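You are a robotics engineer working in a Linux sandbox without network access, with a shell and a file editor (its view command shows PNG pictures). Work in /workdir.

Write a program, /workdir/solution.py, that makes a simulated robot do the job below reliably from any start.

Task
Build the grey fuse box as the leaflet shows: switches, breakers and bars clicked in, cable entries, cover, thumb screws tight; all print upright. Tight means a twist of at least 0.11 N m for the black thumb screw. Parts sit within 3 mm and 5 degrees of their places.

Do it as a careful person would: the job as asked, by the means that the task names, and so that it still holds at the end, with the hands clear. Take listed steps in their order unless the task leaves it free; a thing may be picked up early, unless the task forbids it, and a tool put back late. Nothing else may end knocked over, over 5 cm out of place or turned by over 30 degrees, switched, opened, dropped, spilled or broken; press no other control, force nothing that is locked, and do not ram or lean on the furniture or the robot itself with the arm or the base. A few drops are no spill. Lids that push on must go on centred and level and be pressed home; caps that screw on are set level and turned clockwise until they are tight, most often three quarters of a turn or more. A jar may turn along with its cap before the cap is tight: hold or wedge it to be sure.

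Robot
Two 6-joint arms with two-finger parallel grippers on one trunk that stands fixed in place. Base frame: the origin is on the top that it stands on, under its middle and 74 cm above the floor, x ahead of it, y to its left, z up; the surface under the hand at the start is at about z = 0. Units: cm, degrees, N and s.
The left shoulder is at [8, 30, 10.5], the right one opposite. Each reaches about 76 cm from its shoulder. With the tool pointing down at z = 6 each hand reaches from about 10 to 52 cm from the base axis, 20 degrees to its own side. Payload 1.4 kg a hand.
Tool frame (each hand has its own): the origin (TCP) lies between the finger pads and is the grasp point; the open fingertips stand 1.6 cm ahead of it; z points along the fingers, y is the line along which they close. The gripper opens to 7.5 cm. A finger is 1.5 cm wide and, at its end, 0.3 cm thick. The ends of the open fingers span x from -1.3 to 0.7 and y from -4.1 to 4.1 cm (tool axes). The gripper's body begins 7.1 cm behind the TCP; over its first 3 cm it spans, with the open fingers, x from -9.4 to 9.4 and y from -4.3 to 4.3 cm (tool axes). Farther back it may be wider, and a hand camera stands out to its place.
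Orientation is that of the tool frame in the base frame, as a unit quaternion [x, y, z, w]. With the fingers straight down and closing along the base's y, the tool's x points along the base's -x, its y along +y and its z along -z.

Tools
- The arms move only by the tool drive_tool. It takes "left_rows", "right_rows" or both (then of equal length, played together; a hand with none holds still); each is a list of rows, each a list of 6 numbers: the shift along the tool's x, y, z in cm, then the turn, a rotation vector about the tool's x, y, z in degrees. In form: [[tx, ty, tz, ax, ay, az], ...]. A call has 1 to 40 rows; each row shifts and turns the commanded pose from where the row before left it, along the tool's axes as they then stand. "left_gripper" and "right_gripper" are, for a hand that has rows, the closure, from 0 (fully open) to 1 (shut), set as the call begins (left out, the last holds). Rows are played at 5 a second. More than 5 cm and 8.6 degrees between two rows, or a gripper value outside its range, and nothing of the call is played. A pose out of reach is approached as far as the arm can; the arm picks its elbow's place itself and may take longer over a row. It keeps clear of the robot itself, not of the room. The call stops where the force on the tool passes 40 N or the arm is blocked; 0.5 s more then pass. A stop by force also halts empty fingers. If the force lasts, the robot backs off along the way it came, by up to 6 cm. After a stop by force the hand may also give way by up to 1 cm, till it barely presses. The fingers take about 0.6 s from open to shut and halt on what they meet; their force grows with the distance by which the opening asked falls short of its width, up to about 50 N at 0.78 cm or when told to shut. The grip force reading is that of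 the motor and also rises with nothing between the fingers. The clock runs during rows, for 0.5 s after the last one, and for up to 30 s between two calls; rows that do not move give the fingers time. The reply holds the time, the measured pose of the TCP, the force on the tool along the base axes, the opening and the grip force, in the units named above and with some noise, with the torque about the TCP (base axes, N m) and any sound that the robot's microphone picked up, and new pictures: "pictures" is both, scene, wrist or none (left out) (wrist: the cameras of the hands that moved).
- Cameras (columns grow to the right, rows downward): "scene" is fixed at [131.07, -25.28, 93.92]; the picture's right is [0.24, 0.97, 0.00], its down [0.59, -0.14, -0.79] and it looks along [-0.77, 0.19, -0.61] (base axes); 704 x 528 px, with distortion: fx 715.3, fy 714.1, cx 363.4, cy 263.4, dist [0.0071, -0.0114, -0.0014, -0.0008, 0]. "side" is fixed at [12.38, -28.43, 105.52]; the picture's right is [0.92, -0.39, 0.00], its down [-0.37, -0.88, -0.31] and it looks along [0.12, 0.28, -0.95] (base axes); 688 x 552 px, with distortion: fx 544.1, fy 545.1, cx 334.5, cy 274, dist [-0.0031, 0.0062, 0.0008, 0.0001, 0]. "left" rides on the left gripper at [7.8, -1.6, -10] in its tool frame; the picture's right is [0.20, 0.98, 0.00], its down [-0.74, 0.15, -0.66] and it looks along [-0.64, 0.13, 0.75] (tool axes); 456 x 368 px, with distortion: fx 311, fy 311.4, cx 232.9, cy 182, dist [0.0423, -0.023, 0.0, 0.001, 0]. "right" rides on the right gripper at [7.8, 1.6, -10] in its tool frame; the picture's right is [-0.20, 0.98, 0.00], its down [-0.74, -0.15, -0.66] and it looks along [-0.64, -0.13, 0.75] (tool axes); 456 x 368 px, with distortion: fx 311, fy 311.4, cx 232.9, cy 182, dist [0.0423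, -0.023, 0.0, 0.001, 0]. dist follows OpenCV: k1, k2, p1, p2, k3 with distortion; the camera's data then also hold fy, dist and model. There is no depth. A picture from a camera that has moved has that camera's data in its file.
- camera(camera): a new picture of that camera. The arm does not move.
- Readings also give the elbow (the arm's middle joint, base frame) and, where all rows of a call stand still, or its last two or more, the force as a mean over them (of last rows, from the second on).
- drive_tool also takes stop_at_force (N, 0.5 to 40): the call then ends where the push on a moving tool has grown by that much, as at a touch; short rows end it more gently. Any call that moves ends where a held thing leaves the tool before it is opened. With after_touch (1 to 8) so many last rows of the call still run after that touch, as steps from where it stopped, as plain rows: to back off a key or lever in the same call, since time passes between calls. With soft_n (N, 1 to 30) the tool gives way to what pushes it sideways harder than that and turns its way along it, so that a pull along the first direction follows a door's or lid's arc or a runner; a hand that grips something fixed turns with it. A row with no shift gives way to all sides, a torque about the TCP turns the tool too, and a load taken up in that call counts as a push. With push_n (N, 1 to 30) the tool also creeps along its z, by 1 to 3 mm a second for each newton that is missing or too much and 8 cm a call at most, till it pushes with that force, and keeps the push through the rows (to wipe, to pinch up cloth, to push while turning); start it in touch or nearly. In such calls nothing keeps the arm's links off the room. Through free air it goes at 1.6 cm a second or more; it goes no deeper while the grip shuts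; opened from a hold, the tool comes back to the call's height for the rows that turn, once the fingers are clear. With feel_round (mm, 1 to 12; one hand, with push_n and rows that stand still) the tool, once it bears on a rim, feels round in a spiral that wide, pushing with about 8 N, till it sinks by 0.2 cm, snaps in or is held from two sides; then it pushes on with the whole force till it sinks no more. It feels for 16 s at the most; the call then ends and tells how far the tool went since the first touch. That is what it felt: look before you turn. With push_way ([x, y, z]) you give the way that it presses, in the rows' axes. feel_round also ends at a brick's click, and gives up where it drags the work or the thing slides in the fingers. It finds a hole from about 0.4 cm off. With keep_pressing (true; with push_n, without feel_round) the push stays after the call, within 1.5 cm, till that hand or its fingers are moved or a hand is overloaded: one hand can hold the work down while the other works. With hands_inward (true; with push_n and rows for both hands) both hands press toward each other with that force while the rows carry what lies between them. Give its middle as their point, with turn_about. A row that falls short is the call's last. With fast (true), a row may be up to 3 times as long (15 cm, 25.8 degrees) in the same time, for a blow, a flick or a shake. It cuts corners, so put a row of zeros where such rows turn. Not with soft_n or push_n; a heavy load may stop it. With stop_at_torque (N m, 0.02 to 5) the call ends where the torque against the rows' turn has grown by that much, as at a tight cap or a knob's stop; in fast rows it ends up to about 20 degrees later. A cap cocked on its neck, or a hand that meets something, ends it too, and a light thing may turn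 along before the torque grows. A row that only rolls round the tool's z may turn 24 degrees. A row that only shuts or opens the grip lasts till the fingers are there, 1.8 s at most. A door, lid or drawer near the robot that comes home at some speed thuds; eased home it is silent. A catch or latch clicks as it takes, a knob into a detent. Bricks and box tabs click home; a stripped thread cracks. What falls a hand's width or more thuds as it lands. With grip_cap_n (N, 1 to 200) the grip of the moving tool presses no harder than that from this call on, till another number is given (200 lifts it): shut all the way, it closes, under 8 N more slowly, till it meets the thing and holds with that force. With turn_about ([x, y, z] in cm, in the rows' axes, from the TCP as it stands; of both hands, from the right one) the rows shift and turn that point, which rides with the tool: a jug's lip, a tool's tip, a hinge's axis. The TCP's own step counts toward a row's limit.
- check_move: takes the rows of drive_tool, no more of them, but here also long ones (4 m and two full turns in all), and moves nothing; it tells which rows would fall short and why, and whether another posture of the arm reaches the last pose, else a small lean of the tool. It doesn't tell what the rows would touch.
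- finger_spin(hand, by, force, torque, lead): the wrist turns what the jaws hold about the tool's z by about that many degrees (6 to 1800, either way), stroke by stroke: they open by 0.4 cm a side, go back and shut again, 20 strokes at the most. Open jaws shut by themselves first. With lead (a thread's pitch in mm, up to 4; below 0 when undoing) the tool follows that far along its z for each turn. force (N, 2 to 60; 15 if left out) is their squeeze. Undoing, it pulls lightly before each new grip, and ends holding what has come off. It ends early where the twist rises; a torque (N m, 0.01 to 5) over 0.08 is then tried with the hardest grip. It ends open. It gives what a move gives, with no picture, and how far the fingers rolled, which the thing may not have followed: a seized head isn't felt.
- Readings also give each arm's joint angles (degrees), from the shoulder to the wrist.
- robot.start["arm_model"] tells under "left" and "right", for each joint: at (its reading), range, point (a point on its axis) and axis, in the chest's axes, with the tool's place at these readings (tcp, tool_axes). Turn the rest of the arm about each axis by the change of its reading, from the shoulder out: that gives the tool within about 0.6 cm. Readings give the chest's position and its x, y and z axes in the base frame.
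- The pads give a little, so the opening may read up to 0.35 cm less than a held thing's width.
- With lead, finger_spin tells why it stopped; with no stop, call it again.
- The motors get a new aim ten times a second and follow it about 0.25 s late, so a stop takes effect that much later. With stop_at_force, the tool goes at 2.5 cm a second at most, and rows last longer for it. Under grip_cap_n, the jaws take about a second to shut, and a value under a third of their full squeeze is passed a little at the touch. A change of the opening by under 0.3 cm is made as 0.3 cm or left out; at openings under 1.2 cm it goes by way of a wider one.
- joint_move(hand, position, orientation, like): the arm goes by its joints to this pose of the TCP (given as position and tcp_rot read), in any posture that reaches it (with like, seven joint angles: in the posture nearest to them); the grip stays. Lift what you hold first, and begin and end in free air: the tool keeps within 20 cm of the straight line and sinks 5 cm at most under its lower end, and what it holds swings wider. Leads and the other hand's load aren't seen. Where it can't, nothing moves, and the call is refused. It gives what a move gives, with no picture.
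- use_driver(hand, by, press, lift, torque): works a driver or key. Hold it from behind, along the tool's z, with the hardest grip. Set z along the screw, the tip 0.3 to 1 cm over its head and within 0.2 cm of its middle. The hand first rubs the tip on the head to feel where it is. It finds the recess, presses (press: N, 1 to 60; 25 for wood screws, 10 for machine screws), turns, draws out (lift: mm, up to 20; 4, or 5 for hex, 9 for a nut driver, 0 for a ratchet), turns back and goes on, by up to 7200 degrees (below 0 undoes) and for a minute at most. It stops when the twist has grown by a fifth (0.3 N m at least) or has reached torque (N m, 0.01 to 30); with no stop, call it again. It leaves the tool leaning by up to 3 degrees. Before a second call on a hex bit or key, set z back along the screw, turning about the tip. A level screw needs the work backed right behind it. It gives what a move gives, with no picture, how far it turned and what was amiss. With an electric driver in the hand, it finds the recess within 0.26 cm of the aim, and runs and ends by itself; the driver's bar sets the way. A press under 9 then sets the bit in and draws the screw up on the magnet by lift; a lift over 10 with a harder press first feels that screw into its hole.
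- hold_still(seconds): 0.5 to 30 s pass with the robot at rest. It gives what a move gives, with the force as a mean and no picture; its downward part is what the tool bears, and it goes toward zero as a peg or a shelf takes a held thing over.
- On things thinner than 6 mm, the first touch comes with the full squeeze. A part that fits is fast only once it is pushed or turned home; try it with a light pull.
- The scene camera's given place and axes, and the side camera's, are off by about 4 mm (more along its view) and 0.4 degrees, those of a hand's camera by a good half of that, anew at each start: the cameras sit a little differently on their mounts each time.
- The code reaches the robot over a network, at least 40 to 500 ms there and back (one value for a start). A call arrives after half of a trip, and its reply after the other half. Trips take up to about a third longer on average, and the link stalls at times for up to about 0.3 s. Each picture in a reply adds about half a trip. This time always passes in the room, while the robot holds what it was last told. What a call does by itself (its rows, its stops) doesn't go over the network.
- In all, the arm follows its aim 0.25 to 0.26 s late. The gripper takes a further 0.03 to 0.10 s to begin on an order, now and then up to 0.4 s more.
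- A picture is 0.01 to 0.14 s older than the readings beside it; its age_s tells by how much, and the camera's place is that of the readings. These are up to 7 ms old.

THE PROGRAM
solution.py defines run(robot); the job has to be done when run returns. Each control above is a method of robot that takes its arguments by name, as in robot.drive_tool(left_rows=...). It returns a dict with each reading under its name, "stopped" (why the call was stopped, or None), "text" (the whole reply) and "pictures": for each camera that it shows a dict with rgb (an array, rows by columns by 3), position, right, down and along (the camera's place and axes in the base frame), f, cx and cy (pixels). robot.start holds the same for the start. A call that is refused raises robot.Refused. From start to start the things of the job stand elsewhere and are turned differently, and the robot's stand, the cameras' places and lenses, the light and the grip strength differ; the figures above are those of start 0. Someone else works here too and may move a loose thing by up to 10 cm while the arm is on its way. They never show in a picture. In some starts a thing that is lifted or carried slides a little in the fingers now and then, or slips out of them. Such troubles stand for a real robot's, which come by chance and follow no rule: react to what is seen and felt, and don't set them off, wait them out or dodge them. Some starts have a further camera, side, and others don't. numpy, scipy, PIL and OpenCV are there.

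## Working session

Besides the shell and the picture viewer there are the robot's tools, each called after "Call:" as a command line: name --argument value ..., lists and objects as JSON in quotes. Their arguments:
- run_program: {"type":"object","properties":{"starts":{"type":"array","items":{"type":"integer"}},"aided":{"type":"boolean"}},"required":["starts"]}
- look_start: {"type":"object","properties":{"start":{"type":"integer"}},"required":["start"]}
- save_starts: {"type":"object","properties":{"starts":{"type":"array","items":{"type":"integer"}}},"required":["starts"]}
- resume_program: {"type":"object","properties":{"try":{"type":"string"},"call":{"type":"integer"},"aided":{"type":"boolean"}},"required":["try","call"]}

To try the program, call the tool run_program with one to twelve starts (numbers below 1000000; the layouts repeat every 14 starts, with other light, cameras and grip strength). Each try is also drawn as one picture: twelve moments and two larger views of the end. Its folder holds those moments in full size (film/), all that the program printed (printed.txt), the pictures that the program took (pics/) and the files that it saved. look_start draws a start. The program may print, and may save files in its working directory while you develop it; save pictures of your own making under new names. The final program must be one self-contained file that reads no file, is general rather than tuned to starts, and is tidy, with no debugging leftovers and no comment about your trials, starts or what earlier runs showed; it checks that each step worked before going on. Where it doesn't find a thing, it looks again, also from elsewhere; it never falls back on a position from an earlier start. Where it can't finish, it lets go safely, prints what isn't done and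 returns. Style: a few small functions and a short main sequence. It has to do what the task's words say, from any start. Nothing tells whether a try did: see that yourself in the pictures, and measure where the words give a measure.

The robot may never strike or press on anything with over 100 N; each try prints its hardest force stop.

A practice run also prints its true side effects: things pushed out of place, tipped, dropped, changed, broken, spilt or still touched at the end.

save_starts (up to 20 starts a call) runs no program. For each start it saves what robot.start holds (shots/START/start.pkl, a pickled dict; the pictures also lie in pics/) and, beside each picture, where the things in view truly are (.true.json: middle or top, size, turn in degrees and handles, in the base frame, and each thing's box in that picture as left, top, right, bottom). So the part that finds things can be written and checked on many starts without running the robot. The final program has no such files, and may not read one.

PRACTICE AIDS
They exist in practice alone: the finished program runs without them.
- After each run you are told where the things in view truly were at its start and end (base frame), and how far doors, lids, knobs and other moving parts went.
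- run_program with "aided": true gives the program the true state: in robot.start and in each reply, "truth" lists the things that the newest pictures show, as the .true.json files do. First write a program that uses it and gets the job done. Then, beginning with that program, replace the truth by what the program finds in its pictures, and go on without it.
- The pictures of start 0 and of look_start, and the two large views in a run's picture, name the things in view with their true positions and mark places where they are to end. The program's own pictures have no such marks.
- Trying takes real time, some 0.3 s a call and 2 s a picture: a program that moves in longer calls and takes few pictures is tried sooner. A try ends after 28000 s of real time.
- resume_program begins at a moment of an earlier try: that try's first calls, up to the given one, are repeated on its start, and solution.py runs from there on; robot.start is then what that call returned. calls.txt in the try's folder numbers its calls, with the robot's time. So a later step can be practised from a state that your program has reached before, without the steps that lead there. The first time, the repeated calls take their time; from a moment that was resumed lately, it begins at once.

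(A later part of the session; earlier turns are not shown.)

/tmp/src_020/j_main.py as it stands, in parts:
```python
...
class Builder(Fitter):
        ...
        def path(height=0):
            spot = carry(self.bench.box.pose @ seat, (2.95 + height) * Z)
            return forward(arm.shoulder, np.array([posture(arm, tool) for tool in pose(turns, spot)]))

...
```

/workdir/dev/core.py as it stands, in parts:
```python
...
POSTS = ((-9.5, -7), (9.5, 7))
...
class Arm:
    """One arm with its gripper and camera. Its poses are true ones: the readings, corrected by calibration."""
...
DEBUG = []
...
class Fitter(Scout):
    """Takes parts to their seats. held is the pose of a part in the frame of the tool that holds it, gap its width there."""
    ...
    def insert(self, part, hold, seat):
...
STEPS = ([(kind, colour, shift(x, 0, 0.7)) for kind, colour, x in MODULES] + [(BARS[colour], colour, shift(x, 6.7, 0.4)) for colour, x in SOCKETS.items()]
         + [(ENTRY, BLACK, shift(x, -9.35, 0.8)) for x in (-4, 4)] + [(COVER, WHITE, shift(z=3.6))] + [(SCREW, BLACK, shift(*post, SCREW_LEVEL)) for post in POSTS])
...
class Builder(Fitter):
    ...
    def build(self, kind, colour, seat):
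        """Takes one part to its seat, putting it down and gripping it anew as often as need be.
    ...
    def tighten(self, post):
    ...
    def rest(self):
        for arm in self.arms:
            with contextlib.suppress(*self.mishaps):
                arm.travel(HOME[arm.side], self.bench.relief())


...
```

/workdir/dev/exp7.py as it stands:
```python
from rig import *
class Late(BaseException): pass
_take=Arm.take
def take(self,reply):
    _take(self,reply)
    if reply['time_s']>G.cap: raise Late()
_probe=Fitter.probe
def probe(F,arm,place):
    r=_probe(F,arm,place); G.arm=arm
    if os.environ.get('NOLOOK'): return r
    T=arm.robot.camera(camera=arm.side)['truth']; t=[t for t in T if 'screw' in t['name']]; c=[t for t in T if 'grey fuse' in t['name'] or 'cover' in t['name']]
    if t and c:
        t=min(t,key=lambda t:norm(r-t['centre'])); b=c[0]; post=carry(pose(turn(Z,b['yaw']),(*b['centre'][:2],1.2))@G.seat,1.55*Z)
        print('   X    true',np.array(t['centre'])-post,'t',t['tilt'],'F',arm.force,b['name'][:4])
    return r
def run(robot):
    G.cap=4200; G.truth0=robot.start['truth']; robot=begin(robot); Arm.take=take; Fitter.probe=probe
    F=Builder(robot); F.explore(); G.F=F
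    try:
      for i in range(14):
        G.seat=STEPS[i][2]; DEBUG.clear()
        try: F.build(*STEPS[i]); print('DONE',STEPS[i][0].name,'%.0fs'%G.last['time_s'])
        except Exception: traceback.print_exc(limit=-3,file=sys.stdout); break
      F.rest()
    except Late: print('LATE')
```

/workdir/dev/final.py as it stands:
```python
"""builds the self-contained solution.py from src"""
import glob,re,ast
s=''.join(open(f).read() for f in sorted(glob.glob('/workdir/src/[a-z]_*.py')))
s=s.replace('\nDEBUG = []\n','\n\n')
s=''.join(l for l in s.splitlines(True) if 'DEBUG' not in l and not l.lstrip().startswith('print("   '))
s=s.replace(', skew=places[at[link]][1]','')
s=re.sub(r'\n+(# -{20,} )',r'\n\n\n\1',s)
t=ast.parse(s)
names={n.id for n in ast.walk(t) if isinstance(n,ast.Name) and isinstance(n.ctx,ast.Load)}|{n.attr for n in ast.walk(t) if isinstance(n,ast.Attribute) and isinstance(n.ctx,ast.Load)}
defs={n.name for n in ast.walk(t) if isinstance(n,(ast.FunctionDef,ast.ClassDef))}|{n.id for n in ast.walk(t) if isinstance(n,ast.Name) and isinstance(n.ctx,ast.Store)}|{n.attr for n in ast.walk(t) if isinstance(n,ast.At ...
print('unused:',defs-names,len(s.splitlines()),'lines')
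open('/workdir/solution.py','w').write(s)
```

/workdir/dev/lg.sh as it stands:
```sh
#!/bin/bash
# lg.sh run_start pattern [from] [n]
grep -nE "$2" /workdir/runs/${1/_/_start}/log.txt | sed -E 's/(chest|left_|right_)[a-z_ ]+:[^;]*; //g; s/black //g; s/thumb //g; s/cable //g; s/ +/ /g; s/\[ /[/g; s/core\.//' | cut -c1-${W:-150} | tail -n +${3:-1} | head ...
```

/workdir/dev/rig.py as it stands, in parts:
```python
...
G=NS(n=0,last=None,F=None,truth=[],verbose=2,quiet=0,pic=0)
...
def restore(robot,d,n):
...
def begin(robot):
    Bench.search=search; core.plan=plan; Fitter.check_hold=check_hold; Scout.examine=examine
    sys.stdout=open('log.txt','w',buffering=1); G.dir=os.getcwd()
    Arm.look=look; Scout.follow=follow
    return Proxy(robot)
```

```bash
cd /workdir; cat > dev/exp8.py <<'E'
from exp7 import *
import exp7
def run(robot,d,n):
    G.cap=6000; G.truth0=robot.start.get('truth'); robot=begin(robot); Arm.take=take; Fitter.probe=probe
    F=restore(robot,'/workdir/runs/'+d,n); F.__class__=Builder; F.turned=dict.fromkeys(POSTS,0); F.mishaps=(Trouble,robot.Refused)
    try:
        for i in range(len(F.bench.mounted),14):
            G.seat=STEPS[i][2]; DEBUG.clear(); F.build(*STEPS[i]); print('DONE',STEPS[i][0].name,'%.0fs'%G.last['time_s'])
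        for post in POSTS[::-1]: F.tighten(post); print('DONE tight',F.turned,'%.0fs'%G.last['time_s'])
    except Late: print('LATE')
    except Exception: traceback.print_exc(limit=-3,file=sys.stdout)
    F.rest()
E
cat > solution.py <<'E'
import sys; sys.path.insert(0,'/workdir/dev')
def run(robot):
    import exp8; exp8.run(robot,'024_start374',2374)
E
```

```text
(no output)
```

Call:
resume_program --try "024_start374" --call 2374 --aided true

```text
start 374: the program ran to its end; ended at 3587 s after 865 calls; force stops 0; side effects: none; picture: runs/027_start374/film.png
truly, at the start (base frame, cm): black cable entry middle [19.2, -31.1, 0.7], turned -64.0 degrees; black cable entry middle [16.1, -23.7, 1.4], turned 19.0 degrees; white fuse box cover middle [39.5, -26.0, 3.3], turned -90.0 degrees; red main switch middle [41.5, 23.6, 5.0], turned -90.0 degrees; black trip switch middle [51.3, 2.5, 2.7], turned 0.0 degrees; blue circuit breaker middle [28.5, 15.6, 5.0], turned -90.0 degrees; blue circuit breaker middle [28.5, 25.2, 5.0], turned -90.0 degrees; blue circuit breaker middle [28.5, 30.0, 5.0], turned -90.0 degrees; yellow circuit breaker middle [28.5, 20.4, 5.0], turned -90.0 degrees; yellow circuit breaker middle [28.5, 34.8, 5.0], turned -90.0 degrees; blue neutral bar middle [48.9, 27.1, 1.9], turned -112.0 degrees; green earth bar middle [48.1, 36.5, 1.9], turned 172.0 degrees; black thumb screw middle [18.0, -3.4, 1.3], turned -81.0 degrees; black thumb screw middle [15.5, -20.4, 0.9], turned 20.0 degrees; fuse box kit board middle [36.0, 0.0, 1.5], turned -90.0 degrees; grey fuse box middle [36.0, 0.0, 4.2], turned -90.0 degrees
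truly, at the end (base frame, cm): black cable entry middle [26.6, 4.1, 3.4], turned -90.0 degrees; black cable entry middle [26.6, -3.9, 3.4], turned 90.0 degrees; white fuse box cover middle [36.1, -0.1, 6.9], turned -90.0 degrees; red main switch middle [36.0, 6.3, 5.7], turned -90.0 degrees; black trip switch middle [36.0, 2.7, 5.7], turned -90.0 degrees; blue circuit breaker middle [36.0, 0.0, 5.7], turned -90.0 degrees; blue circuit breaker middle [36.1, -1.8, 5.7], turned -90.0 degrees; blue circuit breaker middle [36.0, -3.6, 5.7], turned -90.0 degrees; yellow circuit breaker middle [36.0, -7.2, 5.7], turned -90.0 degrees; yellow circuit breaker middle [36.1, -5.4, 5.7], turned -90.0 degrees; blue neutral bar middle [42.7, 5.8, 2.9], turned -90.0 degrees; green earth bar middle [42.7, -2.8, 2.9], turned -90.0 degrees; black thumb screw middle [43.0, -9.5, 7.5], turned -128.0 degrees; black thumb screw middle [29.1, 9.5, 7.5], turned -73.0 degrees; fuse box kit board middle [36.0, 0.0, 1.5], turned -90.0 degrees; grey fuse box middle [36.0, 0.0, 4.2], turned -90.0 degrees
```

```bash
cd /workdir; W=200 dev/lg.sh 027_374 "examined|plan|Trouble|DONE|tight|X hop|rubbed|strokes of|sits" 1 80; grep -c "stroke " runs/027_start374/log.txt; grep -o "fit.*entry.*TRUE.*" runs/027_start374/log.txt | tail -2
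```

```text
6: examined v2384 entry 0.84 [25.42 33.74 2.63] moved [-0.16 0.45 -0.09] t179 TRUE cab [25.5, 33.7, 2.6] y-139 t180
7: plan entry c26 l w4.4 (25,34 t179) T49 p0.4 | l w4.4 (27,32 t90) T40 p0.4 | l w4.4 (27,32 t90) T30 p0.4 | l w4.4 (29,19 t10) T50 p0.4 | l w1.4 (29,19 t10) T10 p0.6 | l w1.4 (27,4 t0) T0 p0.4
22: plan entry c21 l w4.5 (29,32 t90) T42 p0.4 | l w4.4 (29,32 t90) T30 p0.4 | l w4.4 (26,-22 t10) T50 p0.4 | r w1.4 (26,-22 t10) T10 p0.6 | r w1.4 (27,4 t0) T0 p0.4
40: examined v2438 entry 0.68 [29.08 32.63 1.92] moved [0.27 0.36 -0.07] t91 TRUE cab [29.0, 32.5, 1.9] y22 t90
41: plan entry c17 l w4.4 (29,33 t91) T31 p0.4 | l w4.4 (27,23 t10) T50 p0.4 | l w1.4 (27,23 t10) T10 p0.6 | l w1.4 (27,4 t0) T0 p0.4
58: plan entry c20 l w4.5 (30,15 t90) T29 p0.4 | l w4.4 (30,15 t90) T30 p0.4 | l w4.4 (27,21 t10) T50 p0.4 | l w1.4 (27,21 t10) T10 p0.6 | l w1.4 (27,4 t0) T0 p0.4
76: examined v2495 entry 0.79 [30.34 14.44 1.92] moved [0.31 0.04 -0.02] t90 TRUE cab [30.2, 14.4, 1.9] y160 t90
77: plan entry c17 l w4.4 (30,14 t90) T40 p0.4 | l w4.4 (27,18 t10) T40 p0.6 | l w1.4 (27,18 t10) T10 p0.6 | l w1.4 (27,4 t0) T0 p0.4
91: plan entry c12 l w4.5 (27,27 t10) T40 p0.6 | l w1.4 (27,27 t10) T10 p0.6 | l w1.4 (27,4 t0) T0 p0.4
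108: examined v2537 entry 0.78 [26.99 27.55 2.64] moved [0.16 0.37 -0.07] t1 TRUE cab [26.9, 27.5, 2.6] y21 t0
109: plan entry c7 l w1.4 (27,28 t1) T1 p1.0 | l w1.4 (27,4 t0) T0 p0.4
124: plan entry c6 l w1.5 (27,4 t0) T1 p0.4
160: sits? [0.06 0.04 -0.04 0.08 0.13 -0.02]
161:DONE entry 2512s
169: examined v2594 entry 0.79 [16.09 -23.87 1.42] moved [0.1 0.04 -0.53] t1 TRUE cab [16.1, -23.7, 1.4] y19 t0
170: plan entry c11 r w1.4 (16,-24 t1) T14 SK10 p0.2 | r w1.4 (27,-4 t0) T10 p0.4
184: plan entry c6 r w1.5 (27,-4 t0) T10 p0.4
218: sits? [0. -0.01 0.07 0.55 -0.3 0.61]
219:DONE entry 2609s
226: examined v2659 white cover 0.90 [39.77 -26.35 3.51] moved [0.25 -0.37 0.44] t1 TRUE white fus [39.5, -26.0, 3.3] y-90 t0
227: plan white cover c9 r w1.0 (40,-26 t1) T9 p0.5 | r w1.0 (37,-0 t0) T10 p0.5
243: plan white cover c8 r w1.4 (37,-0 t0) T10 p0.2
269: sits? [-0.2 0.05 0. 0.46 -0.06 0.34]
270:DONE cover 2672s
277: examined v2706 screw 0.76 [15.61 -20.44 0.94] moved [0.12 0.14 0.14] t62 TRUE thu [15.5, -20.4, 0.9] y20 t61
278: sits? [27.33 20.03 -6.35 61.61 -1.39 -0.16]
279: plan screw c14 r w2.4 (16,-20 t62) T33 SK-10 p0.2 | r w2.4 (30,10 t0) T30 p1.0
296: plan screw c7 r w2.6 (30,10 t0) T29 p1.0
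336: X hop aim [0. 0.] tip [-0.02 0.08 -0.86]
341: sits? [-0.01 0.11 -0.09 -0.65 0.11 0.29]
342: strokes of 26 left -1.0
402:DONE screw 2911s
409: examined v2867 screw 0.53 [18.21 -3.47 1.31] moved [0.04 0. 0.23] t93 TRUE thu [18.0, -3.4, 1.3] y-81 t93
410: sits? [5.91 26.73 -5.17 92.18 10.49 5.66]
411: plan screw c18 l w2.4 (18,-3 t93) T4 p0.6 | l w2.4 (18,18 t61) T29 p0.6 | l w2.4 (18,18 t61) T31 p0.6 | l w2.4 (44,-9 t0) T30 p0.6
426: plan screw c15 l w2.6 (18,22 t61) T29 p0.4 | l w2.4 (18,22 t61) T31 p0.6 | l w2.4 (44,-9 t0) T30 p0.6
444: examined v2920 screw 0.76 [18.19 22.22 0.99] moved [0.15 0.18 0.01] t59 TRUE thu [18.2, 22.2, 0.9] y158 t61
445: sits? [-37.18 16.7 -6.35 59.39 -1.5 -4.07]
446: plan screw c12 l w2.4 (18,22 t59) T29 p0.4 | l w2.4 (43,-9 t0) T30 p0.4
461: plan screw c10 l w2.6 (43,-9 t0) T33 p0.2
495: X hop aim [0. 0.] tip [-0. -0.04 -0.03]
508: X hop aim [0. 0.2] tip [-0. 0.23 -0.27]
575: X rubbed [0.09 -0.11 -0.3 ]
607: X hop aim [0. 0.] tip [0.02 -0.01 -0.32]
656: X rubbed [-0.15 0.29 -0.89]
661: sits? [0.02 -0.36 -0.22 0.32 0.37 -0.29]
662: strokes of 26 right -0.9945218953682732
717:DONE screw 3299s
721: strokes of 26 right -0.9945218953682732
778: tight {(-9.5, -7): np.float64(1197.1372130826817), (9.5, 7): np.float64(2182.880465872421)}
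781:DONE tight {(-9.5, -7): np.float64(1197.1372130826817), (9.5, 7): np.float64(2182.880465872421)} 3431s
785: strokes of 26 left -1.0
849: tight {(-9.5, -7): np.float64(2189.085950872724), (9.5, 7): np.float64(2182.880465872421)}
852:DONE tight {(-9.5, -7): np.float64(2189.085950872724), (9.5, 7): np.float64(2182.880465872421)} 3583s
25
fit black cable entry 0.69 at [26.87 -3.92  6.24] moved [ 0. -0. -0.] [-0.1 -0.   0. ] TRUE black cab [26.6, -3.8, 5.9] y91 t10
fit black cable entry 0.66 at [26.84 -4.13  3.93] moved [-0.06  0.01  0.02] [0.  0.5 0.5] TRUE black cab [26.7, -4.0, 3.4] y90 t0
```

```bash
cd /workdir; sed -n '476,661p' runs/027_start374/log.txt | grep -E "X|fit" | sed -E 's/ +/ /g; s/\[ /[/g' | cut -c1-150 | awk '/X rub \[/{printf "%s%s%s ",$3,","$4,","$5; next}{print}'
```

```text
 X true [0.44 0.28 1. ] t 5 F [-5.2 4.1 -2.2] whit
 v2956 fit black thumb screw 0.71 at [43.9 -9.02 9.38] moved [-0.02 0.02 0.01] [0.2 0. 0. ] TRUE black thu [43.7, -9.0, 9.1] y-126 t5
 v2956 fit box 0.71 at [35.83 -0.01 5.63] moved [0.13 0.15 -0.01] [0.1 -0. 0.3] TRUE grey fuse [36.0, 0.0, 4.2] y-90 t0
 X mouth [0.05 -0.07 -0.04] 0.03005936512178753
 X true [0.04 -0.12 0.9 ] t 4 F [7.9 -6.1 3.3] whit
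 X hop aim [0. 0.] tip [-0. -0.04 -0.03]
 X true [-0.06 0.08 0.6 ] t 5 F [-0.4 -0.1 -0.7] whit
 X hop aim [0. 0.2] tip [-0. 0.23 -0.27]
[-0.01,0.23,-0.25] [-0.04,0.2,-0.26] [-0.03,0.17,-0.27] [0.04,0.21,-0.24] [0.06,0.25,-0.26] [0.06,0.27,-0.24] [0.05,0.29,-0.25] [-0.01,0.23,-0.28] [-0.2,0.3,-0.09] [-0.17,0.19,-0.1 [-0.08,0.13,-0.16] [-0.02,0.1,-0.27] [0.08,0.14,-0.26] [0.12,0.11,-0.25] [0.13,0.1,-0.26] [0.16,0.15,-0.26] [0.16,0.4,-0.24] [0.14,0.44,-0.28] [0.07,0.43,-0.27] [-0.12,0.37,-0.29] [-0.24,0.34,-0.23] [-0.36,0.3,-0.22] [-0.57,0.29,-0.05] [-0.35,0.19,-0.22] [-0.07,-0.04,-0.29] [0.,-0.12,-0.24] [0.08,-0.14,-0.25] [0.12,-0.14,-0.3 [0.14,-0.1,-0.24] [0.19,-0.04,-0.27]  X rubbed [0.09 -0.11 -0.3 ]
 v3019 fit black thumb screw 0.65 at [43.39 -9.44 10.39] moved [-0.01 0.01 0.01] [-0.2 -0.3 0. ] TRUE black thu [43.2, -9.5, 10.0] y-127 t5
 v3019 fit box 0.73 at [35.87 -0.08 5.68] moved [0.04 -0.07 0.06] [-0. 0. -0.] TRUE grey fuse [36.0, 0.0, 4.2] y-90 t0
 X true [-0.5 -0.3 0.9] t 5 F [5.2 -5. 2.3] whit
 v3033 fit black thumb screw 0.62 at [42.62 -9.98 9.45] moved [-0.03 0.03 0.01] [0.1 0.1 -0. ] TRUE black thu [42.6, -9.9, 9.0] y-126 t5
 v3033 fit box 0.56 at [35.46 -0.02 5.78] moved [-0.41 0.05 0.1 ] [-0.2 0. -0.2] TRUE grey fuse [36.0, 0.0, 4.2] y-90 t0
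 X mouth [0.24 -0.31 -0.19] 0.06049912072285224
 X true [0. -0.1 0.6] t 4 F [2.2 -2.4 2.1] whit
 X hop aim [0. 0.] tip [0.02 -0.01 -0.32]
[0.09,0.02,-0.32] [0.04,-0.04,-0.32] [0.12,-0.,-0.32] [0.14,0.01,-0.34] [0.19,0.05,-0.23] [0.17,0.04,-0.27] [0.17,0.05,-0.33] [0.07,-0.03,-0.3 [-0.04,0.02,-0.33] [-0.11,-0.02,-0.33] [-0.05,-0.11,-0.33] [0.07,-0.08,-0.32] [0.13,-0.04,-0.3 [0.18,0.03,-0.33] [0.2,0.03,-0.3 [0.26,0.08,-0.28] [0.23,0.11,-0.35] [0.29,0.16,-0.33] [0.01,0.31,-0.33] [-0.05,0.27,-0.31] [-0.3,0.17,-0.53] [-0.2,0.26,-0.78]  X rubbed [-0.15 0.29 -0.89]
 v3071 fit box 0.60 at [35.58 0.1 5.75] moved [0.12 0.13 -0.03] [0. -0. -0.1] TRUE grey fuse [36.0, 0.0, 4.2] y-90 t0
 v3071 fit black thumb screw 0.90 at [43.24 -9.55 8.39] moved [0.32 -0.19 -0.24] [0.1 0.4 -0.4] TRUE black thu [43.0, -9.5, 8.1] y-114 t0
```

```bash
cd /workdir; dev/py dev/final.py; dev/py -c "
import ast; ast.parse(open('/workdir/solution.py').read()); import importlib.util as u; s=u.spec_from_file_location('s','/workdir/solution.py'); m=u.module_from_spec(s); s.loader.exec_module(m); print(len(m.STEPS))"; cp solution.py dev/solution_028.py; diff dev/solution_025.py solution.py | head -170
```

```text
unused: {'_'} 1667 lines
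14
521c521
<              rests=tilted(X, 10, -10, 90, -90), way_in=3.7 * Z, forces=(20,), spacing=0.2)
---
>              rests=tilted(X, 10, -10, 90, -90, 170, -170), way_in=3.7 * Z, forces=(20,), spacing=0.2)
857a858,869
> def way_up(view, place, before):
>     """A cable entry's pose, turned over if need be: on its head, it shows the two dark grooves of its underside.
> 
>     One that lies on its side is taken to be the same way round as before."""
>     if abs(place[2, 2]) < 0.7:
>         return max(place @ ENTRY.flips, key=lambda flip: flip[:3, 2] @ before[:3, 2])
>     upright, headlong = sorted(place @ ENTRY.flips, key=lambda flip: -flip[2, 2])
>     grid = np.dstack(np.meshgrid(np.linspace(-1.3, 1.3, 27), np.linspace(-0.7, 0.7, 29), 0))
>     profile = np.log(cv2.remap(view.rgb.mean(2), np.float32(view.pixels(carry(headlong, grid))), None, cv2.INTER_LINEAR).mean(1) + 5)
>     return headlong if cv2.morphologyEx(profile, cv2.MORPH_BLACKHAT, np.ones((11, 1)))[4:-4].max() > 0.35 else upright
> 
> 
1039a1052,1053
>         if kind is ENTRY:
>             best.pose = way_up(views[-1], best.pose, part.pose)
1534c1548
< MOUTH = 0.95  # from the top of the cover down to the start of the thread
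---
> SCREW_LEVEL, MOUTH = 5.35, 0.95  # the start of a post's thread, and the way from there up to the top of the cover
1539c1553
<          + [(ENTRY, BLACK, shift(x, -9.35, 0.8)) for x in (-4, 4)] + [(COVER, WHITE, shift(z=3.6))] + [(SCREW, BLACK, shift(*post, 5.35)) for post in POSTS])
---
>          + [(ENTRY, BLACK, shift(x, -9.35, 0.8)) for x in (-4, 4)] + [(COVER, WHITE, shift(z=3.6))] + [(SCREW, BLACK, shift(*post, SCREW_LEVEL)) for post in POSTS])
1562,1563c1576,1580
<     """turned is the angle by which the screw in hand has been run down."""
<     turned = 0
---
>     """turned holds the angle by which the screw in each post has been run down."""
> 
>     def __init__(self, robot):
>         super().__init__(robot)
>         self.turned = dict.fromkeys(POSTS, 0)
1579,1580c1596,1597
<     def tighten(self, part, seat):
<         """Runs a screw that stands in its post down with a light grip, and turns it tight with a firm one.
---
>     def run_down(self, post, most=np.inf, part=None):
>         """Runs a screw that stands in its post down with a light grip, to an angle or till it stalls, and turns it tight with a firm one.
1583,1584c1600,1601
<         box = self.bench.box
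<         spot, relief = carry(box.pose @ seat, 1.95 * Z), self.bench.relief(part)
---
>         box, head = self.bench.box, np.r_[post, SCREW_LEVEL + 1.95]
>         spot, relief = carry(box.pose, head), self.bench.relief(part)
1590c1607
<         way, firm, stalls = pose(place=carry(box.pose @ seat, 1.95 * Z) - spot) @ way, False, 0
---
>         way, firm, stalls, begun = pose(place=carry(box.pose, head) - spot) @ way, False, 0, self.turned[post]
1593c1610
<             while stalls < 12:
---
>             while self.turned[post] < most:
1595,1596c1612,1613
<                 self.turned += angle
<                 if firm and stopped and angle < np.interp(self.turned / THREAD_TURN, (0.7, 0.75, 0.95), (-30, 3.5, 7)):
---
>                 self.turned[post] += angle
>                 if firm and stopped and angle < np.interp(self.turned[post] / THREAD_TURN, (0.7, 0.75, 0.95), (-30, 3.5, 7)):
1598,1600d1614
<                 if self.turned > 1.6 * THREAD_TURN:
<                     self.turned = 0
<                     break
1602c1616,1617
<             raise Trouble("the screw does not run down")
---
>                 if stalls > 11 or self.turned[post] - begun > 1.6 * THREAD_TURN:
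>                     raise Trouble("the screw does not run down")
1607,1608c1622,1625
<         """Takes one part to its seat, putting it down and gripping it anew as often as need be."""
<         tried, setbacks, self.turned = [], 0, 0
---
>         """Takes one part to its seat, putting it down and gripping it anew as often as need be.
> 
>         A screw is run only half down, so that the cover can still give way to the other."""
>         tried, setbacks, post = [], 0, tuple(seat[:2, 3])
1613c1630
<                 if kind is SCREW and (self.turned > 500 or self.sits(part, seat)) or self.advance(part, seat, tried):
---
>                 if kind is SCREW and (self.turned[post] > 500 or self.sits(part, seat)) or self.advance(part, seat, tried):
1615,1616c1632,1633
<                         self.tighten(part, seat)
<                     return self.bench.join(part, seat @ shift(z=-THREAD * (kind is SCREW)))
---
>                         self.run_down(post, THREAD_TURN / 2, part)
>                     return self.bench.join(part, seat @ shift(z=-THREAD / 2 * (kind is SCREW)))
1621a1639,1647
>     def tighten(self, post):
>         for _ in range(6):
>             try:
>                 self.find_box()
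>                 return self.run_down(post)
>             except self.mishaps as trouble:
>                 print("Trouble:", trouble)
>         raise Trouble("a thumb screw could not be tightened")
> 
1629c1655,1656
<     builder, left = Builder(robot), list(STEPS)
---
>     builder = Builder(robot)
>     left = [(f"{step[0].name} mounted", builder.build, step) for step in STEPS] + [("thumb screw tight", builder.tighten, [post]) for post in POSTS[::-1]]
1633,1634c1660,1663
<             builder.build(*left[0])
<             print(f"Mounted a {left.pop(0)[0].name}.")
---
>             name, step, arguments = left[0]
>             step(*arguments)
>             print("Done:", name)
>             del left[0]
1636c1665
<         print(f"Gave up: {trouble}. Not done: {', '.join(kind.name for kind, *_ in left)}.")
---
>         print(f"Gave up: {trouble}. Not done: {', '.join(name for name, *_ in left)}.")
```

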